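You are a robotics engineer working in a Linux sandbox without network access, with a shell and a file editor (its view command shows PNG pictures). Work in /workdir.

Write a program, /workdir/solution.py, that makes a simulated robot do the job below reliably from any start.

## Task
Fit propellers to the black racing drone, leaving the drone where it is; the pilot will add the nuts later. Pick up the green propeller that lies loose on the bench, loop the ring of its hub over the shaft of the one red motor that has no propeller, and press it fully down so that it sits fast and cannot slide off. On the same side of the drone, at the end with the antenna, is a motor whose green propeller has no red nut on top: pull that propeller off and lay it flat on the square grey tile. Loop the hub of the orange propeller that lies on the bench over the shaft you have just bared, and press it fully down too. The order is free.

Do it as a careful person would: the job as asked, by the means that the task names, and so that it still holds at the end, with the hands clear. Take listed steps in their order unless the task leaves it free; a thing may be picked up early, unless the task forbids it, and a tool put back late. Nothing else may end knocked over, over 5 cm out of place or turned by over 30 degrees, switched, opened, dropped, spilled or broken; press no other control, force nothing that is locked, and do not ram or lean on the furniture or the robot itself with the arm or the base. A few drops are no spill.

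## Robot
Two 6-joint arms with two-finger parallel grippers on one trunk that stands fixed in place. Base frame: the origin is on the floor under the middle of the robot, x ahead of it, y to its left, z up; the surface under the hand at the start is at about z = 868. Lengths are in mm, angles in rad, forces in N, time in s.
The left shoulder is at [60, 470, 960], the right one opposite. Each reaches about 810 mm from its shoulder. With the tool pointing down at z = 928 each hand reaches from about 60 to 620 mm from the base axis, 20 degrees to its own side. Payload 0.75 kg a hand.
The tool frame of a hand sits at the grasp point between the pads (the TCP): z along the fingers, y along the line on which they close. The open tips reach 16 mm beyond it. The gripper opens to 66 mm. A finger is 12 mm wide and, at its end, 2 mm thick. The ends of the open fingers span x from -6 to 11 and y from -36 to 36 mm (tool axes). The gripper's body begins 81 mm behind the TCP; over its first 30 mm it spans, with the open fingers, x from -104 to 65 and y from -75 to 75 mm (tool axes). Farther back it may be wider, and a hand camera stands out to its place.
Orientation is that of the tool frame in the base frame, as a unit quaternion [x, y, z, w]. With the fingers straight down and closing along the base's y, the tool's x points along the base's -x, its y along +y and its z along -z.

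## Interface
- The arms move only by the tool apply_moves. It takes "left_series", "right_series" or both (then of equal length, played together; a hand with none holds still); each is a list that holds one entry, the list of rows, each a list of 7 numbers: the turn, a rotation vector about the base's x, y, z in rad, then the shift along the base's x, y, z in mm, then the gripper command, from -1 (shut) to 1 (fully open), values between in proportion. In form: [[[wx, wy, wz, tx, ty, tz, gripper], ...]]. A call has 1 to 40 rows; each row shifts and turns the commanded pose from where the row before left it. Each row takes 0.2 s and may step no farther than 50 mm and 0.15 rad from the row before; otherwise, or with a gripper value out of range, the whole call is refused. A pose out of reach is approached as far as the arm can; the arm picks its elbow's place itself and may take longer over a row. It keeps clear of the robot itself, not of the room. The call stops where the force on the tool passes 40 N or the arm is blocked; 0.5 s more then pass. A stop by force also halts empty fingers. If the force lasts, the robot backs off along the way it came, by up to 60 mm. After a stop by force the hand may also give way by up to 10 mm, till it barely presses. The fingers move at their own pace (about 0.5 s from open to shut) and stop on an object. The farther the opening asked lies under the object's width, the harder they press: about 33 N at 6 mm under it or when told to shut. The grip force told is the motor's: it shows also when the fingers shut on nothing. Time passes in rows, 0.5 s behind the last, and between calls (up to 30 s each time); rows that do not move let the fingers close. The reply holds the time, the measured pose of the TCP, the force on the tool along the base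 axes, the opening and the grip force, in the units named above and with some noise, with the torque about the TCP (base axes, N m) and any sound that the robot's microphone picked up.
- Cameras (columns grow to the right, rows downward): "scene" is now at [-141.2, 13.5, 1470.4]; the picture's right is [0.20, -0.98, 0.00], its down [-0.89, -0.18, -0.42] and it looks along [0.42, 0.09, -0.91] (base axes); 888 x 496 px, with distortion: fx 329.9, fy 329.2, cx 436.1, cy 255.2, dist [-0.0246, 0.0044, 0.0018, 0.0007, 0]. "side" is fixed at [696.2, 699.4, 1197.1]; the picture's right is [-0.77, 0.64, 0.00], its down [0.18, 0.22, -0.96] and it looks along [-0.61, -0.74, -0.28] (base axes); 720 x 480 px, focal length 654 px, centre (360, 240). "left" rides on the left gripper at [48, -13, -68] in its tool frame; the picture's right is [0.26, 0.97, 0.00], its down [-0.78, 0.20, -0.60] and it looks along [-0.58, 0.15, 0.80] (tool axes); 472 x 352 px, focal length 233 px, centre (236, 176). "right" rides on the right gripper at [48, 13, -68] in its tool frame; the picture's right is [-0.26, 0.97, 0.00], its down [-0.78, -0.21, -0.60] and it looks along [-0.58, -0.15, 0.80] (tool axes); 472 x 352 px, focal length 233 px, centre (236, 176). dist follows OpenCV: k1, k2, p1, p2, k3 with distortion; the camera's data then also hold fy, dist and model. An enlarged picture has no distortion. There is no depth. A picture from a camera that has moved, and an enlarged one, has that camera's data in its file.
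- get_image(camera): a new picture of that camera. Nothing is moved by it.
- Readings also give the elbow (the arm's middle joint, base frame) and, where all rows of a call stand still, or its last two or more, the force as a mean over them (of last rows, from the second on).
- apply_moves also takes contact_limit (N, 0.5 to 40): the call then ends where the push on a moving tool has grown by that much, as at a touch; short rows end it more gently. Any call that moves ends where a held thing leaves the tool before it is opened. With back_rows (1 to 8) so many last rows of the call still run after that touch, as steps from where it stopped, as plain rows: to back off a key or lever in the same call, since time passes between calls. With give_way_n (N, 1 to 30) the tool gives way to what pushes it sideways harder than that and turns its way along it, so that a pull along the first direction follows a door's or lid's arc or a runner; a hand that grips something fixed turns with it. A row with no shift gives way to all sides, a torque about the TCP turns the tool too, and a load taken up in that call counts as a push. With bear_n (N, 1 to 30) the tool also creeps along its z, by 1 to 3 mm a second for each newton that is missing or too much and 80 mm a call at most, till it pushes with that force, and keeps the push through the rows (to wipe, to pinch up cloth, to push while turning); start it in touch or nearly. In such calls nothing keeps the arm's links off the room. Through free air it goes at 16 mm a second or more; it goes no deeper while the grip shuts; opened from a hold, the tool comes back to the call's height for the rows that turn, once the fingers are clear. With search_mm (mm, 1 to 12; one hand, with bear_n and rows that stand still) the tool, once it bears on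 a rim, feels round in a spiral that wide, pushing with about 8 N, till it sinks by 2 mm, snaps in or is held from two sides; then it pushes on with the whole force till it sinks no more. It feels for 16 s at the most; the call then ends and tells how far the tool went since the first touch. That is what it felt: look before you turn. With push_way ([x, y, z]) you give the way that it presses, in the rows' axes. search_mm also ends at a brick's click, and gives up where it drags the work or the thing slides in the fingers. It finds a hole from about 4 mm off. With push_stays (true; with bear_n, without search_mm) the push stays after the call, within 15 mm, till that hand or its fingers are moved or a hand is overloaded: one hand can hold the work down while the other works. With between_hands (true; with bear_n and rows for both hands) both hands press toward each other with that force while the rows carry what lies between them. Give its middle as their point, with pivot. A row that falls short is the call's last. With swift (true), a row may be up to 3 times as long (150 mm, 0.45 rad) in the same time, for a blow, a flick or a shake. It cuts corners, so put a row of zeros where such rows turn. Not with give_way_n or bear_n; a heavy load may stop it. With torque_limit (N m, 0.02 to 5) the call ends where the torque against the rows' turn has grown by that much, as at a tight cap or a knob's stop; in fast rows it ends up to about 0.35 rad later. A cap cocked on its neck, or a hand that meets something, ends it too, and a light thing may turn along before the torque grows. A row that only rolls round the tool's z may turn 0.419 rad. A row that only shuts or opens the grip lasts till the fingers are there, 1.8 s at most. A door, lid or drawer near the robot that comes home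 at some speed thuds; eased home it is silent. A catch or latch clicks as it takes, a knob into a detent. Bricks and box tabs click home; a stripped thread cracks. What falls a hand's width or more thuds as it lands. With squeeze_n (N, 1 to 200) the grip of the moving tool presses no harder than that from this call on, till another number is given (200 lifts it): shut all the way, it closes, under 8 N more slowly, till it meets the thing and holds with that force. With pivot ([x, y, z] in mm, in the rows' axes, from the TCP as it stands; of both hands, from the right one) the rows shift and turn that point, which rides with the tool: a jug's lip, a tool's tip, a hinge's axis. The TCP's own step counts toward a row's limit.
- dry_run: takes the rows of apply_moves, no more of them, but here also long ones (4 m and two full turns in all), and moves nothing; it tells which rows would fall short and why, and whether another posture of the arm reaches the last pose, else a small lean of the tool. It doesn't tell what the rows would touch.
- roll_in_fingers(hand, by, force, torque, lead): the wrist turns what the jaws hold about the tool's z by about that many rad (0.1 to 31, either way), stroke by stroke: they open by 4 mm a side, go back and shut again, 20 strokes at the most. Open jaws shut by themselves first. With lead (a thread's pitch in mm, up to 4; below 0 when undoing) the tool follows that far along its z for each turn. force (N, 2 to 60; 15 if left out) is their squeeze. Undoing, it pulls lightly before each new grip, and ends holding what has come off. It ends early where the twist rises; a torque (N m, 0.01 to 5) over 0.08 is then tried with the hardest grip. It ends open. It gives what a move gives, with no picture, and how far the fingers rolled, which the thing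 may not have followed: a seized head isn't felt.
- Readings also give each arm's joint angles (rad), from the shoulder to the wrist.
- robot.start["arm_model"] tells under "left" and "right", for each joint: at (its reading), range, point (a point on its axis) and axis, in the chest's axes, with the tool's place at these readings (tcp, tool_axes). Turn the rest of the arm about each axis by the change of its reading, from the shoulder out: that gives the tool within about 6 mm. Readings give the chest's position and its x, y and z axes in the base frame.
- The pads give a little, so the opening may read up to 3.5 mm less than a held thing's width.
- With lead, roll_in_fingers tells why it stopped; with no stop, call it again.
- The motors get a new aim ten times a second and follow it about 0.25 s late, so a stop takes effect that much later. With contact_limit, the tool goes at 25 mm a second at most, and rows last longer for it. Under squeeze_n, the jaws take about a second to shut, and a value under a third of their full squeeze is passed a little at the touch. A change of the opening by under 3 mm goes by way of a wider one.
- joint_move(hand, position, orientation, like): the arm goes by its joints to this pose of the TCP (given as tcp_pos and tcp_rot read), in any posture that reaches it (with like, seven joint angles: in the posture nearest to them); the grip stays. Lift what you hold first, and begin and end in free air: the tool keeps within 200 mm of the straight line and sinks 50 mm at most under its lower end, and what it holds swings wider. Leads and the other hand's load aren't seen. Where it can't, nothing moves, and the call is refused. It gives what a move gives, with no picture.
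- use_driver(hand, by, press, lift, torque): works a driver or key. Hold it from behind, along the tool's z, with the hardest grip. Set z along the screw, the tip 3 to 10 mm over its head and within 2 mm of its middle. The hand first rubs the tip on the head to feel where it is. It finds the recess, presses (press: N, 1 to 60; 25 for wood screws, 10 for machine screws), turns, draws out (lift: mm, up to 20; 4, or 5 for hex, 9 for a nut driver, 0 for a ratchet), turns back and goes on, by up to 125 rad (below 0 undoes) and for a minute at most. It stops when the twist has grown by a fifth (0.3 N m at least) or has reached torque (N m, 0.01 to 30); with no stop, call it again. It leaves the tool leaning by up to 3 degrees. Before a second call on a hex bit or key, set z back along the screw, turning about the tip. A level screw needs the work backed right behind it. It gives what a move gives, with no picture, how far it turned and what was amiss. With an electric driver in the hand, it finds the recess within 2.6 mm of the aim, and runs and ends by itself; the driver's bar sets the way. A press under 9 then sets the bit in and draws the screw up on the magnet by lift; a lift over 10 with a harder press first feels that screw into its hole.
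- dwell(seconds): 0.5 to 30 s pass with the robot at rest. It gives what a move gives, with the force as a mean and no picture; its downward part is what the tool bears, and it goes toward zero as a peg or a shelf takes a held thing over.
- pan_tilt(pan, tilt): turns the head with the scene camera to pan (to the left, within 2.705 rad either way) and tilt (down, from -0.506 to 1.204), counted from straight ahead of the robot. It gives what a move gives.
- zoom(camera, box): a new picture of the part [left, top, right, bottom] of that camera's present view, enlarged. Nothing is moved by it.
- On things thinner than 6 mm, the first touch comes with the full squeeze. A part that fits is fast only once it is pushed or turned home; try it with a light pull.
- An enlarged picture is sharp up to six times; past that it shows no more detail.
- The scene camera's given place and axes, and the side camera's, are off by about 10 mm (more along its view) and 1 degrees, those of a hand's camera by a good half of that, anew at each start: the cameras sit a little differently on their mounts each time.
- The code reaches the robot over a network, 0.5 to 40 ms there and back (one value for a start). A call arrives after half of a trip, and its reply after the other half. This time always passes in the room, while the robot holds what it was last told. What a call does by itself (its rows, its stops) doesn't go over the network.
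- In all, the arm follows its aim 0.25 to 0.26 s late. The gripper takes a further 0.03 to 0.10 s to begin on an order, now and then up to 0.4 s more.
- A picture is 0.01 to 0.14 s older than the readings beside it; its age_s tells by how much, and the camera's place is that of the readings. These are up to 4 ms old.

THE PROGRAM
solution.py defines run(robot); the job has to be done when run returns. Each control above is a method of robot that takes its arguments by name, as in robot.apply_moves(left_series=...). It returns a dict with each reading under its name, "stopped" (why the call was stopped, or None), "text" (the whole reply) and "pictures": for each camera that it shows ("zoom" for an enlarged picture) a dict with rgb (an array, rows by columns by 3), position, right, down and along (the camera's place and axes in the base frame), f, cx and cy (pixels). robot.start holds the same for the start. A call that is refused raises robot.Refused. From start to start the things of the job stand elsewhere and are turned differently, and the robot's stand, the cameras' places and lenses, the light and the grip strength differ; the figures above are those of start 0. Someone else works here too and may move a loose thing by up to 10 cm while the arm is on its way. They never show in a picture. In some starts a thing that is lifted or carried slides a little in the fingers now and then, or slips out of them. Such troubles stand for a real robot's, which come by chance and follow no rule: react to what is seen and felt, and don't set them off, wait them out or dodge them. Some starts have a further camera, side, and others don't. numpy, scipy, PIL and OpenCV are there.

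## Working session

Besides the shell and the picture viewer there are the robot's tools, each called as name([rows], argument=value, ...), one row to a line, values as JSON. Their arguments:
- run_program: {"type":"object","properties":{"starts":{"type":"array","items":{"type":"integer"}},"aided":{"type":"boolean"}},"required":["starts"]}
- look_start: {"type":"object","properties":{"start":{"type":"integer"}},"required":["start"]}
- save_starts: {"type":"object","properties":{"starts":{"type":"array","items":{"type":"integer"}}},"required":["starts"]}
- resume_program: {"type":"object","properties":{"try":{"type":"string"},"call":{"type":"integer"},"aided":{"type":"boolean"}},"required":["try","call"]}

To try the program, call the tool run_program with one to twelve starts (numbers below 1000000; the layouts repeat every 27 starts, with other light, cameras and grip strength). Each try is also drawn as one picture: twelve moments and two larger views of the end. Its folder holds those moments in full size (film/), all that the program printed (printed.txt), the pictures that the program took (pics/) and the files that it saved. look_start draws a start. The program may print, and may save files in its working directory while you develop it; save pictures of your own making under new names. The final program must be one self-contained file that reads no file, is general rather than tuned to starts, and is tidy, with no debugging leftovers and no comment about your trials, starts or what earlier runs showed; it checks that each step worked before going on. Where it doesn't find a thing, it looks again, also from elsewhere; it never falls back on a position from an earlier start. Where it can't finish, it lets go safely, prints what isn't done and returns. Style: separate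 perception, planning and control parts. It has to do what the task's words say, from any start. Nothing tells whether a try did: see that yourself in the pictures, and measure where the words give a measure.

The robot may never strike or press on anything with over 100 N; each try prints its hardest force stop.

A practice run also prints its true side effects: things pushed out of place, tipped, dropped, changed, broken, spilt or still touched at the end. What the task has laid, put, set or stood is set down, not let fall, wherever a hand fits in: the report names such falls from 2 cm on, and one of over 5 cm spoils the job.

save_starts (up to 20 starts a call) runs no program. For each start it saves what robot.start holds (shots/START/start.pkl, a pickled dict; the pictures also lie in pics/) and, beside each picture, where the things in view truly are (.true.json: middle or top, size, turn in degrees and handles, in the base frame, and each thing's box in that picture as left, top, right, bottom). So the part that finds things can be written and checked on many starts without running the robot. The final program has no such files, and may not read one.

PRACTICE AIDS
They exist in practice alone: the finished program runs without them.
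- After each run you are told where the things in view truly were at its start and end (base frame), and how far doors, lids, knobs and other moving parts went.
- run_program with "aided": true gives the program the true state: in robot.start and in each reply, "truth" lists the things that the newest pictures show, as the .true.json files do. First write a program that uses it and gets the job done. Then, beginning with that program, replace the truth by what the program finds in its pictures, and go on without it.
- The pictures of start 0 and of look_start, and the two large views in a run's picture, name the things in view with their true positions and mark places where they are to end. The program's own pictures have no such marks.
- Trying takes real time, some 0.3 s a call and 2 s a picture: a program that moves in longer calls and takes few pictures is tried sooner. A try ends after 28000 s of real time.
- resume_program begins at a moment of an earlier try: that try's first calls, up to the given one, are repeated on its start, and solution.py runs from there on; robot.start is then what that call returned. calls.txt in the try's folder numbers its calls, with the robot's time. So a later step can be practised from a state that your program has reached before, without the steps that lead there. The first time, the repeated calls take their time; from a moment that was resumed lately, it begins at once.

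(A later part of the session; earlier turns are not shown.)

```bash
cd /workdir && cat fin/p7_control.py fin/p8_skills.py
```

```text
# ======================================================================
# Control
# ======================================================================

class Rig:
    """The robot, with its newest readings."""

    def __init__(self, robot):
        self.robot, self.readings = robot, robot.start
        self.head = self.outlook = None
        self.snapped = False        # a hub was heard to snap on, and not to pop off again
        self.arms = [Arm(self, name) for name in ("left", "right")]

    def call(self, name, **arguments):
        try:
            reply = getattr(self.robot, name)(**arguments)
        except self.robot.Refused as refusal:
            raise Trouble(f"{name} was refused: {refusal}") from None
        if "left_tcp_pos" in reply:
            self.readings = reply
        for sound in re.findall(r"\b(snap|pop)\b", " ".join(re.findall(r"heard:.*", reply["text"]))):
            self.snapped = sound == "snap"
        return reply

    def zoom(self, name, camera, point, times):
        half = camera.size / times / 2
        middle = np.clip(camera.project(point), half, camera.size - half)
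        box = np.r_[middle - half, middle + half].tolist()
        return View.of(self.call("zoom", camera=name, box=box)["pictures"]["zoom"])

    def turn_head(self, pan, tilt):
        if self.outlook != (pan, tilt):
            self.call("pan_tilt", pan=pan, tilt=tilt)
            self.head = View.of(self.call("get_image", camera="scene")["pictures"]["scene"])
            self.outlook = (pan, tilt)

    def look(self, point, times=6.0):
        return self.zoom("scene", self.head, point, times)


class Arm:
    """One arm with its gripper and its camera."""

    # The joints are springs (N m / rad) that stick until their aim leads them by the dead band (rad).
    STIFFNESS = np.array([130.0, 150.0, 330.0, 25.0, 110.0, 20.0])
    IDLE_TORQUE = np.array([0.0, 0.8, 0.25, 0.0, 0.0, 0.0])
    DEAD_BAND = np.array([3.0, 19.0, 6.0, 5.0, 3.5, 4.0]) * 1e-3
    SLACK = DEAD_BAND * [0.6, 1.0, 0.6, 1.0, 0.6, 1.0]      # what a joint has not made up of it when a move ends

    def __init__(self, rig, name):
        self.rig, self.name = rig, name
        start = rig.readings
        self.chain = Chain(start["arm_model"][name], start["chest position"], start["chest axes"])
        self.lens = View.of(start["pictures"][name])
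        self.mount = self.hand.relate(Pose(self.lens.position, self.lens.axes))
        self.posture = [*self.reading("joint angles")[:-1].tolist(), 0.0]
        self.opening = FULL_OPENING
        self.side = np.sign(self.chain.shoulder[1])     # the way that the wrist is rolled
        self.calibrated = False
        self.held = None        # the propeller between the fingers, in the hand's frame

    def reading(self, key):
        return np.array(self.rig.readings[f"{self.name}_{key}"], float)

    @property
    def hand(self):
        axes = Rotation.from_quat(self.reading("tcp_rot")).as_matrix()
        return Pose(self.reading("tcp_pos") + axes @ FINGERTIPS, axes)

    @property
    def width(self):
        return float(self.reading("width"))

    @property
    def squeezes(self):
        return self.reading("finger_force") > 3.0

    @property
    def load(self):
        """The held propeller in the base frame."""
        return self.hand.carry(self.held)

    def joint_state(self):
        """The Jacobian, and the torque that the joints feel from outside or from their friction."""
        _, axes, jacobian = self.chain.forward(self.reading("joint angles")[self.chain.used])
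        at_wrist = jacobian[:3] + np.cross(jacobian[3:].T, -self.chain.hand_length * axes[:, 2]).T
        return jacobian, at_wrist.T @ self.reading("wrist_force") / 1000 + jacobian[3:].T @ self.reading("wrist_torque")

    def lead(self):
        """How far each joint's aim now leads it against its friction."""
        lead = (self.IDLE_TORQUE - self.joint_state()[1]) / self.STIFFNESS
        return np.clip(lead, -self.DEAD_BAND, self.DEAD_BAND) * [0.5, 1, 1, 0.5, 1, 0.5]

    def against_friction(self, steps):
        """These steps, made longer where a joint sets off or turns back by what its friction will swallow."""
        angles, lead = self.reading("joint angles")[self.chain.used], self.lead()
        offset = self.chain.forward(angles)[2] @ lead
        for step in steps:
            jacobian = self.chain.forward(angles)[2]
            turns = np.linalg.lstsq(jacobian, np.roll(step, 3), rcond=1e-5)[0]
            lead = lead + (np.sign(turns) * self.SLACK - lead) * np.minimum(abs(turns) / 0.004, 1)
            step, offset = step + np.roll(jacobian @ lead - offset, 3), jacobian @ lead
            angles = angles + turns
            count = int(max(np.linalg.norm(step[:3]) / 0.145, np.linalg.norm(step[3:]) / 45)) + 1
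            yield from [step / count] * count

    def picture(self, point, times):
        """An enlarged picture, placed by the hand's pose and the camera's mount."""
        mount = self.hand.carry(self.mount)
        view = self.rig.zoom(self.name, replace(self.lens, position=mount.place, axes=mount.axes), point, times)
        mount = self.hand.carry(self.mount)
        return replace(view, position=mount.place, axes=mount.axes)

    def look(self, point, times):
        """An enlarged picture without what the fingers hide."""
        view = self.picture(point, times)
        return view.behind(self.hand.at(body) for body in finger_bodies(self.width, 70))

    def see_fingers(self):
        """Where the camera, as it is taken to sit, sees the fingertips; they must stand against something light."""
        sights = []
        for opening, times in ((FULL_OPENING, 1.7), (READY_OPENING, 4.0)):
            self.grip(opening)
            view = self.picture(self.hand.place, times)
            sights += [replace(view, position=self.mount.place, axes=self.mount.axes), self.width]
        return fit_fingers(*sights)

    def calibrate(self, fingers):
        self.mount = replace(self.mount, place=self.mount.place - fingers.place)
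        self.calibrated = True

    def play(self, steps):
        grip = 2 * self.opening / FULL_OPENING - 1
        rows = [[*map(float, step), grip] for step in steps]
        for first in range(0, len(rows), 40):
            stopped = self.rig.call("apply_moves", **{f"{self.name}_series": [rows[first:first + 40]]})["stopped"]
            if stopped:
                raise Trouble(f"the {self.name} arm was stopped: {stopped}")

    def grip(self, opening):
        self.opening = opening
        self.play([np.zeros(6)] * 3)

    def is_near(self, goal, length, angle):
        miss = goal.relate(self.hand)
        return np.linalg.norm(miss.place) < length and np.linalg.norm(rotvec_of(miss.axes)) < angle

    def travel(self, goal, pace=30.0):
        self.play(self.against_friction(path_rows(self.chain, self.hand, goal, pace)))
        if not self.is_near(goal, 50.0, 0.25):
            raise Trouble(f"the {self.name} hand does not get where it should")

    def swing(self, goal):
        """Goes by the joints, which also takes the wrist the long way round; for free air only."""
        self.rig.call("joint_move", hand=self.name, position=goal.at(-FINGERTIPS).tolist(),
                      orientation=Rotation.from_matrix(goal.axes).as_quat().tolist(), like=self.posture)

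    def rise_to(self, level):
        if self.hand.place[2] < level - 5:
            self.travel(replace(self.hand, place=at_level(self.hand.place, level)), 20.0)

    def park(self, outward=0.0):
        goal = parking_pose(self.chain, self.side, outward)
        if self.is_near(goal, 30.0, 0.2):
            return
        with contextlib.suppress(Trouble):
            self.rise_to(HOVER_LEVEL + 60)
            if self.side * roll_of(self.chain, self.hand) > 0:
                return self.travel(goal)
        if self.hand.place[2] < HOVER_LEVEL + 40:
            raise Trouble(f"the {self.name} hand does not get up from the work")
        self.swing(goal)

    def nudge(self, shift):
        """A short move, with the command made longer by what the joints' friction will swallow."""
        jacobian, lead = self.joint_state()[0], self.lead()
        inverse, command = np.linalg.pinv(jacobian)[:, :3], np.zeros(3)
        for _ in range(300):
            aim = lead + inverse @ command
            miss = shift - jacobian[:3] @ (aim - np.clip(aim, -self.SLACK, self.SLACK))
            if np.linalg.norm(miss) < 0.1:
                break
            command += 0.3 * miss
        count = max(4, int(np.linalg.norm(command) / 5))
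        self.play([np.r_[0, 0, 0, command] / count] * count + [np.zeros(6)] * 2)

    def settle(self, target, point, across, along, tries):
        """Nudges a point of the hand's frame to the target, to within `across` level and `along` upright."""
        for _ in range(tries):
            miss = target - self.hand.at(point)
            if np.linalg.norm(miss[:2]) < across and abs(miss[2]) < along:
                break
            self.nudge(miss)


class Creep:
    """Moves a hand by tenths of a millimetre: inside their dead band the joints creep smoothly to their aim."""
    TIMES = np.array([18.0, 35.0, 8.0, 15.0, 8.0, 15.0])
    BAND = np.array([3.0, 15.0, 5.0, 4.5, 3.0, 3.0]) * 1e-3
    RESTS = 8

    def __init__(self, arm):
        self.arm = arm
        self.lead = self.felt_lead()
        self.gain = 1 - np.exp(-(0.2 * self.RESTS + 0.7) / self.TIMES)

    def felt_lead(self):
        return np.clip(-self.arm.joint_state()[1] / Arm.STIFFNESS, -self.BAND, self.BAND)

    def step(self, shift):
        jacobian = self.arm.joint_state()[0]
        inverse, linear = np.linalg.pinv(jacobian)[:, :3], jacobian[:3]

        def cost(command):
            lead = self.lead + inverse @ command
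            excess = lead - np.clip(lead, -0.7 * self.BAND, 0.7 * self.BAND)
            return np.r_[(linear @ (self.gain * lead) - shift) * [1, 1, 0.35], 2 * excess / self.BAND, 0.02 * command]

        command = np.round(optimize.least_squares(cost, np.zeros(3)).x, 1)
        before, lead = self.arm.reading("tcp_pos"), self.lead + inverse @ command
        self.arm.play([np.r_[0, 0, 0, command]] + [np.zeros(6)] * self.RESTS)
        moved = self.arm.reading("tcp_pos") - before
        doubt = np.diag((self.gain * self.BAND) ** 2)
        surprise = doubt @ linear.T @ np.linalg.solve(linear @ doubt @ linear.T + 0.01 * np.eye(3),
                                                      moved - linear @ (self.gain * lead))
        lead = lead - self.gain * lead - surprise
        if np.linalg.norm(moved) < 1:
            lead += 0.125 * surprise / self.gain
        self.lead = 0.7 * lead + 0.3 * self.felt_lead()


# ======================================================================
# Skills: looking and moving with one hand
# ======================================================================

# How far behind and beside a thing the hand hovers to look for it.
CALIBRATION_LOOKOUTS = ((-20, 0), (20, 40), (-50, -40), (20, -40))
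PROPELLER_LOOKOUTS = ((45, 0), (120, 30), (-20, -30), (45, 70), (45, -70))
MOTOR_LOOKOUTS = ((45, 0), (60, 30), (60, -30), (20, 0))
TILE_LOOKOUTS = ((20, 0), (50, 25), (0, -25))
LADEN_TILE_LOOKOUTS = ((30, 0), (60, 40), (60, -40), (100, 0))


def ready_hand(arm, place):
    """Brings the hand over a light, clear place and calibrates its camera there, once."""
    if arm.calibrated:
        return
    sightings = []
    for back, aside in CALIBRATION_LOOKOUTS:
        arm.travel(hover_pose(arm.chain, place, HOVER_LEVEL, arm.side, back, aside))
        fingers = arm.see_fingers()
        alike = [earlier for earlier in sightings if np.linalg.norm(earlier.place - fingers.place) < 0.8]
        best = best_of([fingers, *alike])
        if best.quality > (0.35 if alike else 0.6):
            arm.calibrate(best)
            return
        sightings.append(fingers)
    raise Trouble(f"the {arm.name} camera does not make out the fingers")


def see_hub(arm, guess, reach=4.0, depth=6.0, times=5.0):
    hub = fit_hub(arm.look(guess.at(HUB_MIDDLE), times), guess, reach, depth, 0.08)
    if hub.quality < 0.42:
        raise Trouble(f"the {guess.paint.name} hub is not where it was")
    return hub


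def see_blades(view, hub):
    propeller = fit_blades(view, hub)
    return propeller if propeller.quality > 0.3 else hub


def see_load(arm):
    """Measures anew how the hub sits between the fingers; gives the view."""
    view = arm.look(arm.load.at(HUB_MIDDLE), 5.0)
    hub = fit_hub(view, arm.load, 3, 3, 0.1)
    if hub.quality < 0.62:
        hub = best_of([hub, fit_hub(view, fit_hub(view, arm.load, 7, 8, 0.3), 2, 2, 0.3)])
    if hub.quality < 0.4 or not arm.squeezes:
        raise Trouble(f"the {hub.paint.name} propeller has left the fingers")
    arm.held = arm.hand.relate(hub)
    return view


def look_past_load(arm):
    """The hand camera's whole view without what the held propeller hides."""
    see_load(arm)
    view = arm.look(arm.load.place, 1.05)
    arm.held = arm.hand.relate(see_blades(view, arm.load))
    return view.behind(propeller_bodies(arm.load))


def find_propeller(arm, guess, motor):
    """Looks down for the propeller near the guess, loose or on this motor, and measures it."""
    for back, aside in PROPELLER_LOOKOUTS:
        arm.travel(hover_pose(arm.chain, guess.place, HOVER_LEVEL, arm.side, back, aside))
        sightings = spot_propellers(arm.look(guess.place, 1.05), guess.place[2], guess.paint)
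        for spotted in sorted(sightings, key=lambda spotted: apart(spotted, guess)):
            if apart(spotted, guess) > (60 if guess.mounted else 140):
                break
            near, wide = (arm.look(spotted.at(HUB_MIDDLE), times) for times in (5.0, 1.9))
            propeller = fit_propeller(near, wide, spotted)
            propeller.mounted = is_on_shaft(wide, propeller)
            if propeller.quality > 0.42 and (not propeller.mounted or apart(propeller, motor) < 45):
                return propeller
    raise Trouble(f"the {arm.name} camera does not find the {guess.paint.name} propeller")


def come_over(arm, propeller, drone, shunned):
    """Brings the open fingers just above the hub, turned to fit between the blades; gives it as last seen."""
    def other_side(hand):
        return roll_of(arm.chain, hand) * arm.side < 0

    yaw = choose_grip(arm.chain, propeller, drone,
                      lambda hand: 0.7 * other_side(hand) + sum(is_like(hand, failed) for failed in shunned))
    if other_side(grip_pose(propeller, yaw, GRIP_HEIGHT)):
        arm.park()
        arm.side = -arm.side
        arm.park()
    arm.opening = READY_OPENING
    above = grip_pose(propeller, yaw, 45)
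    if not arm.is_near(above, 150.0, 1.0):
        arm.travel(replace(upright_pose(arm.chain, above, arm.side), place=at_level(above.place, HOVER_LEVEL)))
    arm.travel(above, 15.0)
    propeller = see_hub(arm, propeller, 14, 12, 3.5)
    propeller = see_blades(arm.look(propeller.place, 1.5), propeller)
    yaw = choose_grip(arm.chain, propeller, drone,
                      lambda hand: 0.0 if is_like(hand, above) and not other_side(hand) else np.inf)
    arm.travel(grip_pose(propeller, yaw, 26), 8.0)
    for height, across, along in ((18, 1.5, 2.5), (9.5, 1.5, 1.2)):
        propeller = see_hub(arm, propeller, 6)
        arm.settle(propeller.at(height * UP), GRIP_POINT, across, along, 2)
    return propeller


def sink_round_hub(arm, propeller):
    """Creeps down until the fingertips are deep enough or rest on the blades; gives the propeller as last seen."""
    creep, levels = Creep(arm), []
    for cycle in range(100):
        if cycle % 5 == 0:
            propeller = see_hub(arm, propeller, 3)
        offset = propeller.local(arm.hand.at(GRIP_POINT))
        miss = np.linalg.norm(offset[:2])
        deep = offset[2] < GRIP_HEIGHT + 0.5
        if offset[2] < HUB_HEIGHT - 1.5:
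            levels.append(arm.hand.place[2])
        resting = len(levels) > 12 and levels[-12] - levels[-1] < 0.3
        if resting or deep and miss < 0.9:
            break
        sinking = not deep and (miss < 1.5 or offset[2] > HUB_HEIGHT + 1)
        creep.step(propeller.axes @ np.r_[-0.6 * offset[:2], -0.45 * sinking])
    return see_hub(arm, propeller, 3)


def grasp(arm, propeller, drone, shunned):
    """Takes the propeller by its hub, anew until the grip is deep enough to hold.

    A propeller that leans on something shifts when touched, so it gets one try; that grip is shunned from then on.
    """
    for leeway in (1.7,) if leans(propeller) else (1.35, 1.35, 1.5, 1.5, 1.7):
        propeller = sink_round_hub(arm, come_over(arm, propeller, drone, shunned))
        along, across, high = grip_error(arm.hand.relate(propeller))
        if abs(along) < 2.6 and abs(across) < 2.4 and high < leeway:
            arm.held = arm.hand.relate(propeller)
            arm.grip(HOLD_OPENING)
            see_load(arm)
            if sits_well(arm.held) and grip_error(arm.held)[2] < leeway:
                return
            propeller = let_go(arm)
        else:
            arm.nudge(20 * propeller.axis)
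    shunned.append(arm.hand)
    raise Trouble(f"the fingers do not get down round the {propeller.paint.name} hub")


def lift(arm):
    """Lifts the held propeller off what it lies on, and brings it level."""
    arm.nudge(10 * UP)
    see_load(arm)
    arm.rise_to(CARRY_LEVEL)
    if leans(arm.load):
        arm.rise_to(CROSSING_LEVEL)
        arm.travel(upright_pose(arm.chain, arm.hand, arm.side), CARRY_PACE)


def carry_toward(arm, goal, drone):
    """Takes the held propeller from stop to stop; at each it must still sit deep in the fingers."""
    arm.rise_to(carry_level(arm.load.place, goal, drone))
    for stop in stops_between(arm.load.place, goal, drone):
        arm.travel(easy_pose(arm.chain, stop, arm.side), CARRY_PACE)
        look_past_load(arm)
        if grip_error(arm.held)[2] > 2.2:
            raise Trouble(f"the {arm.held.paint.name} hub has slid in the fingers")


def let_go(arm):
    """Opens the fingers and draws them up clear of the hub and the shaft; gives where the propeller was left."""
    propeller = arm.load
    arm.grip(CLEAR_OPENING)
    arm.held = None
    for height in (9, 24):
        arm.nudge(propeller.at(height * UP) - arm.hand.at(GRIP_POINT))
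    return propeller


def see_motor_from(arm, guess, height, out, reach):
    """Holds the hub this high over the motor, which shows between two blades, and measures the motor.

    Unless both bell and shaft are clearly seen, it gives the guess with no quality, turned toward what was seen.
    """
    spot = seen_through_gap(arm.held, arm.mount.place, out, height)
    arm.travel(delivery_pose(easy_pose(arm.chain, guess.place, arm.side), spot, guess.place, guess.axis),
               CARRY_PACE if reach > 10 else 5.0)
    arm.settle(guess.place, spot.place, 3.0, 7.0, 1)
    see_load(arm)
    view = arm.look(guess.at(HUB_MIDDLE), 3.0 if reach > 10 else 3.5).behind(propeller_bodies(arm.load))
    motor = fit_motor(view, guess, reach, reach, 0.06)
    dot = fit_shaft_top(view, motor, 1.5)
    in_sight = view.shows(view.project(motor.at(BELL_BODY))).mean()
    if motor.quality > 0.45 and dot.quality > 0.5 and in_sight > 0.5 and abs(motor.place[2] - RIM_LEVEL) < 15:
        return dot
    if motor.quality > 0.35 and reach > 10:
        guess = replace(guess, place=view.on_level(view.project(motor.place), guess.place[2]))
    return replace(guess, quality=0.0)


def measure_motor(arm, guess):
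    """Looks down with the empty hand for the bare motor near the guess, and measures it."""
    for back, aside in MOTOR_LOOKOUTS:
        arm.travel(hover_pose(arm.chain, guess.place, HOVER_LEVEL, arm.side, back, aside))
        spotted = nearest(bare_motors_in(arm.look(guess.place, 1.05)), guess, 60)
        if spotted:
            motor = fit_motor(arm.look(spotted.at(HUB_MIDDLE), 4.0), spotted, 10, 15, 0.06)
            if motor.quality > 0.45 and abs(motor.place[2] - RIM_LEVEL) < 20:
                return motor
    raise Trouble(f"the {arm.name} camera does not find the bare motor")


def find_motor(arm, guess):
    """Carries the propeller to the bare motor and measures that motor; looks round if it is not at the guess."""
    for lookout in (None, *MOTOR_LOOKOUTS):
        motor = guess
        if lookout:
            arm.travel(hover_pose(arm.chain, guess.place, CARRY_LEVEL + 17, arm.side, *lookout), CARRY_PACE)
            motor = nearest(bare_motors_in(look_past_load(arm)), guess, 110)
        for out in (22, 26, 19) if motor else ():
            motor = see_motor_from(arm, motor, 43, out, 15)
            if motor.quality:
                return motor
    raise Trouble("the bare motor is no longer where it was")


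def offset_from_shaft(arm, motor):
    """How far the held hub is beside the shaft's end, as a vector, and how far above it."""
    offset = arm.load.place - motor.at(SHAFT_TOP)
    above = offset @ motor.axis
    return offset - above * motor.axis, above


def approach_shaft(arm, motor):
    """Lines the held hub up a little above the shaft; gives the motor as last seen."""
    for height, out in ((30, 19), (33, 22), (38, 20)):
        motor = see_motor_from(arm, motor, height, out, 6)
        if motor.quality:
            break
    else:
        raise Trouble("the bare motor is not made out")
    arm.settle(motor.at(SHAFT_TOP + 9 * UP), arm.held.place, 1.2, 2.0, 3)
    arm.settle(motor.at(SHAFT_TOP + 4.5 * UP), arm.held.place, 1.2, 1.2, 2)
    return motor


def loop_over_shaft(arm, motor):
    """Creeps down until the shaft is well inside the bore; gives the motor as last seen, or None."""
    creep = Creep(arm)
    for cycle in range(90):
        if cycle % 3 == 0:
            motor = track_motor(see_load(arm), arm.load, motor)
        beside, above = offset_from_shaft(arm, motor)
        miss = np.linalg.norm(beside)
        if not sits_well(arm.held) or (above < -1.5 and miss > 1.5):
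            break
        if above < -3.0 and cycle % 3 == 0 and miss < 0.8:
            return motor if motor.quality > 0.65 else None
        sinking = miss < 0.25 or above > 2.5 + miss or above < -1.0
        creep.step(-0.7 * beside - 0.45 * sinking * motor.axis)
    return None


def put_on_shaft(arm, guess):
    """Carries the held propeller to the motor near the guess and loops it over the shaft; gives that motor."""
    motor = find_motor(arm, guess)
    for _ in range(3):
        if not sits_well(arm.held):
            break
        looped = loop_over_shaft(arm, approach_shaft(arm, motor))
        if looped:
            arm.held.mounted = True
            return looped
        arm.nudge(14 * UP)
        see_load(arm)
    raise Trouble(f"the {arm.held.paint.name} hub does not go over the shaft")


def slide_along(arm, motor, step):
    """Moves the held hub along the shaft."""
    beside, _ = offset_from_shaft(arm, motor)
    arm.nudge(step * motor.axis - beside)


def press_home(arm, motor):
    """Presses the hub down the shaft until it snaps on, and a little more."""
    for _ in range(14):
        snapped = arm.rig.snapped
        to_go = motor.local(arm.load.place)[2] - SEAT[2]
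        slide_along(arm, motor, -1.5 if snapped else -2.5)
        if snapped or to_go < -4.0:
            break


def pull_off(arm):
    """Draws the held propeller straight up off its shaft."""
    motor = Pose(arm.load.at(-SEAT), arm.load.axes)
    arm.rig.snapped = True
    for _ in range(12):
        if offset_from_shaft(arm, motor)[1] > 5:
            break
        slide_along(arm, motor, 3.5)
    if arm.rig.snapped:
        view = see_load(arm).behind(propeller_bodies(arm.load))
        bell = fit_bell(view, replace(motor, place=motor.at(10 * UP)), 6, 14, 0.05)
        if bell.quality > 0.4 and offset_from_shaft(arm, bell)[1] < -3:
            arm.settle(motor.at(SEAT), arm.held.place, 1.0, 1.0, 4)
            let_go(arm)
            raise Trouble("the propeller does not come off its shaft")
    arm.held.mounted = False


def measure_tile(arm, guess):
    """Looks down between the open fingers for the tile near the guess, and measures it from close above."""
    arm.grip(FULL_OPENING)
    for back, aside in TILE_LOOKOUTS:
        arm.travel(hover_pose(arm.chain, guess.place, HOVER_LEVEL + 20, arm.side, back, aside))
        view = arm.look(guess.place, 1.05)
        tile = trace_tile(view, guess) or fit_tile(view)
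        if tile and apart(tile, guess) < 60:
            arm.travel(hover_pose(arm.chain, tile.place, tile.place[2] + 50, arm.side, 0), 15.0)
            tile = trace_tile(arm.look(tile.place, 1.05), tile)
            arm.rise_to(HOVER_LEVEL + 20)
            if tile:
                arm.grip(READY_OPENING)
                return tile
    raise Trouble(f"the {arm.name} camera does not find the tile")


def carry_to_tile(arm, tile):
    """Carries the propeller over the tile; gives where two sightings in a row agree that the tile lies."""
    lookouts = iter(LADEN_TILE_LOOKOUTS)
    arm.rise_to(CROSSING_LEVEL)
    for _ in range(6):
        arm.travel(hover_pose(arm.chain, tile.place, CROSSING_LEVEL, arm.side, 15), CARRY_PACE)
        seen = trace_tile(look_past_load(arm), tile)
        if seen and apart(seen, tile) < 12:
            return seen
        for lookout in () if seen else lookouts:
            arm.travel(hover_pose(arm.chain, tile.place, HOVER_LEVEL + 12, arm.side, *lookout), CARRY_PACE)
            view = look_past_load(arm)
            seen = trace_tile(view, tile) or fit_tile(view)
            if seen:
                break
        if not seen or apart(seen, tile) > 125:
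            break
        tile = seen
    raise Trouble("the tile is no longer where it was")


def set_down(arm, place):
    """Lowers the held propeller from straight above until its hub rests on this place, and lets go."""
    hand = easy_pose(arm.chain, place, arm.side)
    arm.travel(delivery_pose(hand, arm.held, at_level(place, max(arm.load.place[2], place[2] + 45)), UP), 15.0)
    arm.travel(delivery_pose(hand, arm.held, place + 30 * UP, UP), 10.0)
    see_load(arm)
    arm.settle(place + 14 * UP, arm.held.place, 2.0, 2.0, 2)
    levels, pushes = [arm.hand.place[2]], []
    for _ in range(16):
        arm.nudge(at_level(0.5 * (place - arm.load.place), -2.5))
        levels.append(arm.hand.place[2])
        pushes.append(arm.reading("wrist_force")[2])
        bears = levels[-2] - levels[-1] < 0.8 and pushes[-1] > np.median(pushes) + 4
        if bears or len(levels) > 3 and levels[-4] - levels[-1] < 1.2:
            let_go(arm)
            return
    raise Trouble("the propeller touches nothing where it should lie")


def put_back(arm, spot, drone):
    """Lays the held propeller down at a spot that is known to be free."""
    see_load(arm)
    lift(arm)
    level = carry_level(arm.load.place, spot.place, drone)
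    arm.rise_to(level)
    for stop in (*stops_between(arm.load.place, spot.place, drone), at_level(spot.place, level)):
        arm.travel(easy_pose(arm.chain, stop, arm.side), CARRY_PACE)
    set_down(arm, spot.place)


def release(arm):
    """Opens a hand that is still shut and draws it up."""
    if arm.held:
        arm.held = None
        arm.grip(CLEAR_OPENING)
        arm.nudge(15 * UP)
```

```bash
cd /workdir && cat fin/p9_job.py fin/z_dev.py
```

```text
# ======================================================================
# The job
# ======================================================================

@dataclass(eq=False)
class Errand:
    """What is known of one propeller on its way."""
    name: str
    paint: Paint
    motor: Pose                 # that it comes from or goes to
    expected: Pose = None       # where it was last seen or left
    shaft: Pose = None          # the motor as a hand has measured it
    rest: Pose = None           # a free, flat spot to lay it on
    dropped: bool = False
    fast: bool = False
    shunned: list = field(default_factory=list)     # grips that did not get hold of it


class Job:
    """Each step first looks whether it is done, and tells so; if it is not, it works at it once."""
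    TRIES = 7
    # Pan and tilt of the head, and how far the parked hands make way.
    OUTLOOKS = ((0.0, 0.9, 0.0), (0.25, 1.0, 120.0), (-0.25, 0.8, -60.0))
    SURVEYED = np.array([[370.0, 250.0, BENCH], [370.0, -250.0, BENCH]])

    def __init__(self, robot):
        self.rig = Rig(robot)
        self.drone = self.tile = None
        self.errands = []

    def survey(self, what, find):
        """What `find` makes of the head camera's views, from one outlook after another."""
        for pan, tilt, outward in self.OUTLOOKS:
            for arm in self.rig.arms:
                arm.park(outward)
            self.rig.turn_head(pan, tilt)
            found = find([self.rig.look(point, 2.4) for point in self.SURVEYED])
            if found:
                return found
        raise Trouble(f"{what} is not to be seen")

    def locate(self, errand):
        """Where the head camera sees the errand's propeller; failing that, where it has fallen."""
        others = [other.expected for other in self.errands
                  if other is not errand and other.paint is errand.paint and other.expected]
        expected, errand.expected = errand.expected, None
        try:
            errand.expected = self.survey(f"the {errand.name}", lambda views: find_propeller_for(
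                views, errand.paint, errand.motor, expected, others))
        except Trouble:
            if not (errand.dropped and expected):
                raise
            return Propeller(at_level(expected.place, BENCH), np.eye(3), paint=errand.paint)
        return errand.expected

    def arm_for(self, *things):
        places = [thing.place for thing in things]
        arm = max(self.rig.arms, key=lambda arm: reach_margin(arm.chain, places))
        if reach_margin(arm.chain, places) < -30:
            raise Trouble("neither hand reaches both the propeller and its place")
        return arm

    def take(self, arm, errand, guess):
        propeller = errand.expected = find_propeller(arm, guess, errand.motor)
        if propeller.mounted:
            motors = [Pose(propeller.at(-SEAT), np.eye(3))]
        else:
            motors = motors_in(arm.look(propeller.place, 1.05))
            errand.rest = errand.rest or propeller
        grasp(arm, propeller, self.drone.moved_to(motors, propeller), errand.shunned)
        errand.dropped = False
        errand.shunned.clear()

    def fit(self, errand):
        """The propeller is to sit fast on its motor."""
        guess = self.locate(errand)
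        if guess.mounted and errand.fast:
            return True
        errand.fast = self.rig.snapped = False
        arm = self.arm_for(guess, errand.motor)
        if not (errand.shaft or guess.mounted):
            self.survey("a bare motor for it", lambda views: find_bare_motor(views, errand.motor))
            ready_hand(arm, guess.place)
            errand.shaft = measure_motor(arm, errand.motor)
        ready_hand(arm, (errand.rest or guess).place)
        self.take(arm, errand, guess)
        if arm.held.mounted:
            shaft = Pose(arm.load.at(-SEAT), arm.load.axes)
        else:
            shaft = errand.shaft or errand.motor
            lift(arm)
            carry_toward(arm, shaft.place, self.drone)
            shaft = put_on_shaft(arm, shaft)
        errand.expected = errand.motor
        try:
            press_home(arm, shaft)
            let_go(arm)
        finally:
            errand.fast = self.rig.snapped
        return False

    def strip(self, errand):
        """The propeller is to be laid on the tile."""
        self.tile = self.survey("the tile", lambda views: find_tile(views) or self.tile)
        guess = self.locate(errand)
        if not (guess.mounted or errand.dropped) and apart(guess, self.tile) < TILE_SIDE / 4:
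            return True
        arm = self.arm_for(guess, self.tile)
        ready_hand(arm, self.tile.place)
        errand.rest = measure_tile(arm, self.tile)
        self.take(arm, errand, guess)
        if arm.held.mounted:
            pull_off(arm)
        lift(arm)
        errand.rest = errand.expected = carry_to_tile(arm, errand.rest)
        set_down(arm, errand.rest.place)
        return False

    def recover(self, errand):
        """Leaves what a hand still holds in a safe place, notes where that is, and opens the hand."""
        for arm in self.rig.arms:
            if arm.held:
                with contextlib.suppress(Trouble):
                    if errand.rest and not arm.held.mounted:
                        put_back(arm, errand.rest, self.drone)
                errand.expected, errand.dropped = arm.hand, arm.held is not None
                with contextlib.suppress(Trouble):
                    release(arm)

    def attempt(self, step, errand=None):
        """Works at the step until it is seen to be done; gives what stood in the way, or None."""
        reason = "it does not stay as it was left"
        for _ in range(self.TRIES):
            try:
                if step(errand):
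                    return None
            except Trouble as trouble:
                reason = str(trouble)
                self.recover(errand)
        return reason

    def take_stock(self, _):
        """Finds the drone, and the loose green propeller before there is a second one to mistake for it."""
        self.drone = self.survey("the drone", lambda views: find_drone(views, self.rig.look))
        self.errands = [Errand("propeller of the rear motor", GREEN, self.drone.rear, self.drone.rear),
                        Errand("green propeller", GREEN, self.drone.front),
                        Errand("orange propeller", ORANGE, self.drone.rear)]
        with contextlib.suppress(Trouble):
            self.locate(self.errands[1])
        return True

    def run(self):
        reason = self.attempt(self.take_stock)
        if reason:
            print(f"Nothing is done: {reason}.")
            return
        steps = [(self.strip, "laid on the tile"), (self.fit, "fitted"), (self.fit, "fitted")]
        for _ in range(2):
            reasons = [self.attempt(step, errand) for (step, _), errand in zip(steps, self.errands)]
        with contextlib.suppress(Trouble):
            for arm in self.rig.arms:
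                arm.park()
        for (_, aim), errand, reason in zip(steps, self.errands, reasons):
            print(f"The {errand.name} is not {aim}: {reason}." if reason else f"The {errand.name} is {aim}.")


def run(robot):
    Job(robot).run()


# ---------------------------------------------------------------- dev hooks
import pickle, traceback, time as _time
np.set_printoptions(precision=2, suppress=True, linewidth=220)
SHOTS = []; _N = [0]; _RIG = [None]
def _png(a): return cv2.imencode('.png', np.ascontiguousarray(a))[1].tobytes()
_LOG = []
def _say(*a): _LOG.append(' '.join(map(str, ('#%d' % _N[0], *a))))
def _keep(name, v, marks=(), **extra):
    im = np.clip(v.rgb * (.6 + .4 * v.clear[..., None]), 0, 255).astype(np.uint8)
    for p in marks: cv2.circle(im, tuple(np.round((np.clip(p, -99, 2000) - .5) * 16).astype(int).tolist()), 12, (0, 0, 255), -1, cv2.LINE_AA, 4)
    SHOTS.append(('%d %s' % (_N[0], name), im, dict(position=v.position, axes=v.axes, f=v.f, centre=v.centre, size=v.size, rgb=_png(v.rgb.astype(np.uint8)), clear=_png(v.clear), **extra)))
def _dump():
    pickle.dump({f'{k} {n}': d for k, (n, _, d) in enumerate(SHOTS)}, open('data.pkl', 'wb'))
    w, h, c, r = 315, 235, 6, 4
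    for s in range(0, len(SHOTS), c * r):
        W = np.zeros((h * r, w * c, 3), np.uint8)
        for k, (n, i, _) in enumerate(SHOTS[s:s + c * r]):
            f = min(w / i.shape[1], h / i.shape[0]); i = cv2.resize(i, None, fx=f, fy=f, interpolation=cv2.INTER_AREA)[:h, :w].copy()
            cv2.putText(i, f'{s+k}: {n}', (3, 14), 0, .45, (0, 0, 0), 3); cv2.putText(i, f'{s+k}: {n}', (3, 14), 0, .45, (255, 255, 0))
            W[k // c * h:k // c * h + i.shape[0], k % c * w:k % c * w + i.shape[1]] = i
        cv2.imwrite(f'sheet{s//(c*r)}.jpg', W[:h * (-(-len(SHOTS[s:s + c * r]) // c)), :, ::-1], [1, 88])
def _ps(p): return 'None' if p is None else '%s tilt %s q %.2f' % (p.place, np.degrees(p.axis[:2]).round(1), p.quality)
def _marks(v, parts, p): return np.vstack([outline(v, part, p, 6)[1] for part in parts])
def _pd(p): return dict(place=p.place, pax=p.axes, q=p.quality, paint=getattr(getattr(p, 'paint', None), 'name', None), sense=getattr(p, 'sense', 0))
def _wrap(owner, name, after=None, before=None):
    old = owner[name] if isinstance(owner, dict) else getattr(owner, name)
    def new(*a, **k):
        if before: before(*a, **k)
        r = old(*a, **k)
        if after: after(r, *a, **k)
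        return r
    owner.__setitem__(name, new) if isinstance(owner, dict) else setattr(owner, name, new)
G = globals()
def _called(r, rig, name, **k):
    _N[0] += 1; _RIG[0] = rig
    if r.get('stopped'): _say('STOP', r['stopped'][:70])
    for l in r.get('text', '').splitlines():
        if 'heard' in l: _say(l)
    t = r.get('truth') or []
    if isinstance(t, dict): t = t.get('things', [])
    for x in t: _TRUTH[x['name']] = np.array(x['centre'])
_TRUTH = {}
_wrap(Rig, 'call', _called)
_wrap(Rig, 'look', lambda r, rig, p, times=6: times < 3 and _keep('scene', r))
_wrap(G, 'fit_hub', lambda r, v, g, *a: a[:2] != (4, 12) and (_say('  hub', _ps(r)), _keep('hub %.2f' % r.quality, v, _marks(v, hub_parts(r.paint), r), guess=_pd(g), args=a, **_pd(r))))
_wrap(G, 'fit_motor', lambda r, v, g, *a: (_say('  motor', _ps(r)), _keep('motor %.2f' % r.quality, v, _marks(v, BELL_PARTS + SHAFT_PARTS, r), guess=_pd(g), args=a, **_pd(r))))
def _bell(r, v, g, *a):
    if traceback.extract_stack()[-3].name != 'fit_motor': _say('  bell', _ps(r)); _keep('bell %.2f' % r.quality, v, _marks(v, BELL_PARTS, r), guess=_pd(g), args=a, **_pd(r))
_wrap(G, 'fit_bell', _bell)
_wrap(G, 'fit_shaft_top', lambda r, v, g, *a: _say('  ring moved', r.place - g.place, 'q %.2f' % r.quality))
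_wrap(G, 'fit_blades', lambda r, v, g: traceback.extract_stack()[-3].name != 'fit_propeller' and (_say('  blades %.1f sense %d q %.2f' % (np.degrees(bearing(r.axes[:, 0])), r.sense, r.quality)), _keep('blades', v, v.project(np.vstack(propeller_bodies(r)[1:])), **_pd(r))))
_wrap(G, 'fit_fingers', lambda r, a, wa, b, wb: (_say('  fingers', r.place, 'q %.2f' % r.quality, wa, wb), _keep('fingers', a, a.project(np.vstack(finger_bodies(wa, 12)) + r.place), width=wa), _keep('fingers', b, b.project(np.vstack(finger_bodies(wb, 12)) + r.place), width=wb)))
def _spotted(kind):
    def f(r, v, *a, **k):
        _say('  ' + kind, [getattr(x, 'name', x) for x in a], k, ' '.join('(%.0f,%.0f %.2f)' % (*p.place[:2], p.quality) for p in r))
        if v.size[0] < 600: _keep(kind, v, [v.project(p.place) for p in r])
    return f
_wrap(G, 'propellers_in', _spotted('props')); _wrap(G, 'bare_motors_in', _spotted('bare'))
_wrap(G, 'spot_tile', lambda r, v, l: (_say('  tile spot', _ps(r)), v.size[0] < 600 and _keep('tile', v, v.project(r.at(TILE_PARTS[0].points)), **_pd(r))))
_wrap(G, 'trace_tile', lambda r, v, g: (_say('  tile', _ps(r)), _keep('traced', v, v.project((r or g).at(TILE_PARTS[0].points)), guess=_pd(g), **_pd(r or g))))
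_wrap(G, 'see_load', lambda r, arm: _say('  load err', grip_error(arm.held), 'tilt', np.degrees(np.arcsin(arm.held.axis[:2])).round(1), 'w', arm.width, arm.reading('finger_force')))
_wrap(G, 'choose_grip', lambda r, chain, p, *a: _say('  swivel %.0f' % np.degrees(swivel_of(chain, grip_pose(p, r, 3))), np.degrees(chain.wrist_angles(grip_pose(p, r, 3).at(-FINGERTIPS), grip_pose(p, r, 3).axes)).round(), 'room %.0f' % clearance(grip_pose(p, r, 3), a[0].high_points, min(BENCH, p.place[2]))))
_wrap(G, 'is_on_shaft', lambda r, v, p: (_say('  FOUND', _ps(p), 'sense', p.sense, 'mounted', r), _keep('blades', v, v.project(np.vstack(propeller_bodies(p)[1:])), **_pd(p))))
_wrap(G, 'sink_round_hub', lambda r, arm, p: _say('  SUNK', grip_error(arm.hand.relate(r))))
_wrap(Creep, 'step', lambda r, c, s: traceback.extract_stack()[-3].name == 'sink_round_hub' and _say('    creep', s.round(1), 'z %.1f' % c.arm.hand.place[2]))
_wrap(G, 'offset_from_shaft', lambda r, arm, m: traceback.extract_stack()[-3].name == 'loop_over_shaft' and _say('    beside', r[0][:2], 'above %.1f' % r[1]))
_wrap(Arm, 'travel', lambda r, arm, goal, *a: _say('  travel', arm.name, goal.place.round(), 'miss', (arm.hand.place - goal.place).round(1), 'rot %.1f' % np.degrees(np.linalg.norm(rotvec_of(arm.hand.axes @ goal.axes.T)))))
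_wrap(Arm, 'swing', lambda r, arm, goal: _say('  swing', arm.name, goal.place.round(), 'miss', (arm.hand.place - goal.place).round(1), 'rot %.1f' % np.degrees(np.linalg.norm(rotvec_of(arm.hand.axes @ goal.axes.T))), arm.reading('joint angles')))
_B = [0]
_wrap(Arm, 'nudge', lambda r, arm, s: _say('    nudge', s.round(1), 'got', (arm.hand.place - _B[0]).round(1), 'F', arm.reading('wrist_force')), lambda arm, s: _B.__setitem__(0, arm.hand.place))
_wrap(Arm, 'grip', lambda r, arm, o: _say('  grip', o, arm.width, arm.reading('finger_force')))
for _n in ('grasp', 'sink_round_hub', 'lift', 'let_go', 'find_motor', 'approach_shaft', 'loop_over_shaft', 'press_home', 'pull_off', 'carry_to_tile', 'measure_tile', 'set_down', 'find_propeller', 'carry_toward', 'measure_motor', 'put_back'):
    _wrap(G, _n, None, lambda *a, n=_n, **k: _say(n.upper(), 't=%.0f' % _RIG[0].readings['time_s'], *(['%s %s' % (k[:14], v) for k, v in _TRUTH.items() if 'propeller' in k and 'right' not in k or 'left motor' in k])))
_wrap(Trouble, '__init__', lambda r, s, *a: _say('TROUBLE', str(a[0])[:60]))
_run = run
def run(robot):
    try: _run(robot)
    except Exception: print(traceback.format_exc()[-700:])
    finally:
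        _dump(); print('END t=%.0f calls %d cpu %.0f' % (_RIG[0].readings['time_s'], _N[0], _time.process_time())); open('log.txt', 'w').write('\n'.join(_LOG) + '\n'); print(*[l for l in _LOG if any(w in l for w in ('TROUBLE', 'heard', 'STOP'))][:14], sep='; ')
```

```bash
cd /workdir && cat fin/p6_plan.py
```

```text
# ======================================================================
# Planning
# ======================================================================

# The wrist leans back, so that the hand camera looks down through the hub's bore.
LEAN = np.radians(-30)
# The wrist cannot roll through zero, so the hand is swivelled to one side of the line from its shoulder.
LEAST_ROLL = np.radians(18)
EASY_SWIVEL = np.radians(22)
WRIST_BENDS = np.radians([10, 120])
MOST_SKEW = np.radians(10)
MOST_TILT = np.radians(9)

HOLD_OPENING, READY_OPENING, CLEAR_OPENING = 7.5, 17.0, 26.0
GRIP_HEIGHT = 3.3                           # of the fingertips over the hub's underside
GRIP_POINT = np.array([-0.7, 0.0, 0.0])     # where their edge crosses the hub's axis
GRIPPER_BOX = np.array([[-104.0, -75.0, -250.0], [65.0, 75.0, -97.0]])
GRIPPER_PARTS = np.array([[[-40.0, -75.0, -250.0], [65.0, 75.0, -97.0]], [[-104.0, -25.0, -250.0], [0.0, 25.0, -120.0]]])
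ANTENNA_CLEARANCE = 32.0

HOVER_LEVEL = BENCH + 115.0
# A propeller is carried low and gently, so that it lands close by if it slips.
CARRY_LEVEL = RIM_LEVEL + 43.0
CROSSING_LEVEL = RIM_LEVEL + 72.0           # clears a blade that stands on end on the drone's far side
CARRY_PACE = 15.0


def at_level(place, level):
    return np.r_[place[:2], level]


def yaw_of(hand):
    return bearing(hand.axes[:, 1]) + np.pi / 2


def swivel_of(chain, hand):
    return wrap(yaw_of(hand) - bearing(hand.place - chain.shoulder))


def roll_of(chain, hand):
    return chain.wrist_angles(hand.at(-FINGERTIPS), hand.axes)[1]


def easy_pose(chain, place, side):
    """The hand at this place, swivelled a little to the side +1 or -1."""
    return Pose(place, tool_axes(bearing(place - chain.shoulder) + side * EASY_SWIVEL, LEAN))


def upright_pose(chain, hand, side):
    """The hand as it holds a propeller level; a wide swivel is kept."""
    if abs(swivel_of(chain, hand)) < 1.0:
        return easy_pose(chain, hand.place, side)
    return Pose(hand.place, tool_axes(yaw_of(hand), LEAN))


def hover_pose(chain, place, level, side, back, aside=0.0):
    """The hand above and behind a place, from where its camera sees that place clear of the fingers."""
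    hand = easy_pose(chain, at_level(place, level), side)
    return replace(hand, place=hand.place - back * heading(yaw_of(hand)) + aside * hand.axes[:, 1])


def parking_pose(chain, side, outward=0.0):
    """The hand high up and out of the head camera's view of the work."""
    inward = -np.sign(chain.shoulder[1])
    return easy_pose(chain, chain.shoulder + [270, inward * (170 - outward), 160], side)


def carry_level(start, goal, drone):
    crosses = max((place - drone.middle) @ drone.across for place in (start, goal)) > -BODY_WIDTH
    return CROSSING_LEVEL if crosses else CARRY_LEVEL


def stops_between(start, goal, drone):
    """Stops that keep a load over the bench: a motor may overhang its edge, while the drone's middle does not."""
    outer, inner = sorted((start, goal), key=lambda place: place[0])
    if abs(inner[1] - outer[1]) < 125:
        return []
    beside = outer[1] + np.clip(inner[1] - outer[1], -70, 70)
    return [np.array([max(outer[0], drone.middle[0] - 10), beside, carry_level(start, goal, drone)])]


def spare_reach(chain, hand):
    return chain.spare_reach(hand.at(-FINGERTIPS), hand.axes)


def reach_margin(chain, places):
    return min(spare_reach(chain, easy_pose(chain, place, 1)) for place in places)


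def grip_pose(propeller, yaw, height):
    """The hand about the hub, at this yaw in the propeller's frame and this height over its underside."""
    axes = tool_axes(yaw, LEAN)
    return propeller.carry(Pose(height * UP - axes @ GRIP_POINT, axes))


def box_distance(points, box):
    return np.linalg.norm(points - np.clip(points, *box), axis=-1)


def clearance(hand, points, floor):
    """How far the gripper, ready to grasp, keeps from these points and its body from the floor."""
    local = hand.local(points)
    back = np.clip(-local[:, 2], 0, 60)
    fingers = np.max([-local[:, 0] - 5 - 0.39 * back, local[:, 0] - 5 - 0.195 * back, local[:, 2],
                      abs(local[:, 1]) - READY_OPENING / 2 - 1.5 - 0.46 * back], axis=0)
    corners = np.vstack([list(itertools.product(*box.T)) for box in GRIPPER_PARTS])
    body = min(hand.at(corners)[:, 2].min() - floor, *(box_distance(local, box).min() for box in GRIPPER_PARTS))
    return min(fingers.min(), body / 2 - 2)


def can_take(chain, hand, antenna):
    bend, roll = chain.wrist_angles(hand.at(-FINGERTIPS), hand.axes)
    return (WRIST_BENDS[0] < bend < WRIST_BENDS[1] and abs(roll) > LEAST_ROLL and spare_reach(chain, hand) > 10
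            and box_distance(hand.local(antenna), GRIPPER_BOX) > ANTENNA_CLEARANCE)


def choose_grip(chain, propeller, drone, dislike):
    """The yaw, in the propeller's frame, that puts the fingers between the blades, clear of the drone and at ease.

    `dislike` tells for a pose of the hand how much more than its swivel counts against it.
    """
    options, points = [], drone.high_points
    for gap, skew in itertools.product(gap_angles(propeller), np.linspace(-MOST_SKEW, MOST_SKEW, 21)):
        hand = grip_pose(propeller, gap + skew, GRIP_HEIGHT)
        room = np.inf if propeller.mounted else clearance(hand, points, min(BENCH, propeller.place[2]))
        if room > -15 and can_take(chain, hand, drone.antenna):
            effort = abs(swivel_of(chain, hand)) + 8 * abs(skew) + 0.25 * max(0.0, 3 - room) + dislike(hand)
            options.append((effort, gap + skew))
    effort, yaw = min(options, default=(np.inf, None))
    if effort == np.inf:
        raise Trouble(f"no grip on the {propeller.paint.name} propeller can be reached")
    return yaw


def is_like(hand, other):
    return abs(wrap(yaw_of(hand) - yaw_of(other))) < BLADE_SPACING / 2


def grip_error(held):
    """Where the fingertips' edge crosses a hub in the hand's frame: off along and across them, and too high."""
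    height = -held.place[2] / held.axis[2]
    return np.r_[held.at(height * UP)[:2] - GRIP_POINT[:2], height - GRIP_HEIGHT]


def sits_well(held):
    along, _, high = grip_error(held)
    return abs(along) < 4.0 and high < 3.2 and angle_between(held.axis, tool_axes(0.0, LEAN)[2]) < MOST_TILT


def seen_through_gap(held, eye, out, depth):
    """In the hand's frame, the spot `depth` under the held hub that the eye sees between two blades, `out` from it."""
    gaps = heading((np.arange(3) + 0.5) * BLADE_SPACING - held.sense * BLADE_SWEEP) @ held.axes.T
    sight = held.at(HUB_MIDDLE) + out * gaps[np.argmax(gaps[:, 0])] - eye
    return replace(held, place=eye + sight * (held.at(-depth * UP) - eye).dot(held.axis) / sight.dot(held.axis))


def delivery_pose(hand, held, place, axis):
    """The hand, turned a little so that the hub that it holds lies at this place and along this axis."""
    tilt = rotvec_of(turn_between(hand.axes @ held.axis, axis))
    axes = turn(tilt / max(1.0, np.linalg.norm(tilt) / MOST_TILT)) @ hand.axes
    return Pose(place - axes @ held.place, axes)


def sweep(start, goal, yaw, pace):
    """Poses of the hand along a straight line, on which it turns by `yaw` about the vertical."""
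    rest = rotvec_of(start.axes.T @ turn(-yaw * UP) @ goal.axes)
    length = np.linalg.norm(goal.place - start.place)
    count = int(max(length / pace, (abs(yaw) + np.linalg.norm(rest)) / 0.13)) + 1
    return [Pose(start.place + share * (goal.place - start.place),
                 turn(share * yaw * UP) @ start.axes @ turn(share * rest))
            for share in np.r_[np.arange(count), count - 0.3, count] / count]


def path_rows(chain, start, goal, pace):
    """Turns and shifts of the TCP that take the hand along a straight line, rolling the way that it can."""
    yaw = wrap(yaw_of(goal) - yaw_of(start))
    poses = sweep(start, goal, yaw, pace)
    rolls = np.array([roll_of(chain, pose) for pose in poses]) % (2 * np.pi)
    if abs(yaw) > 1.5 and abs(np.diff(rolls)).max() > np.pi:
        poses = sweep(start, goal, yaw - 2 * np.pi * np.sign(yaw), pace)
    return [np.r_[rotvec_of(b.axes @ a.axes.T), b.at(-FINGERTIPS) - a.at(-FINGERTIPS)]
            for a, b in zip(poses, poses[1:])]
```

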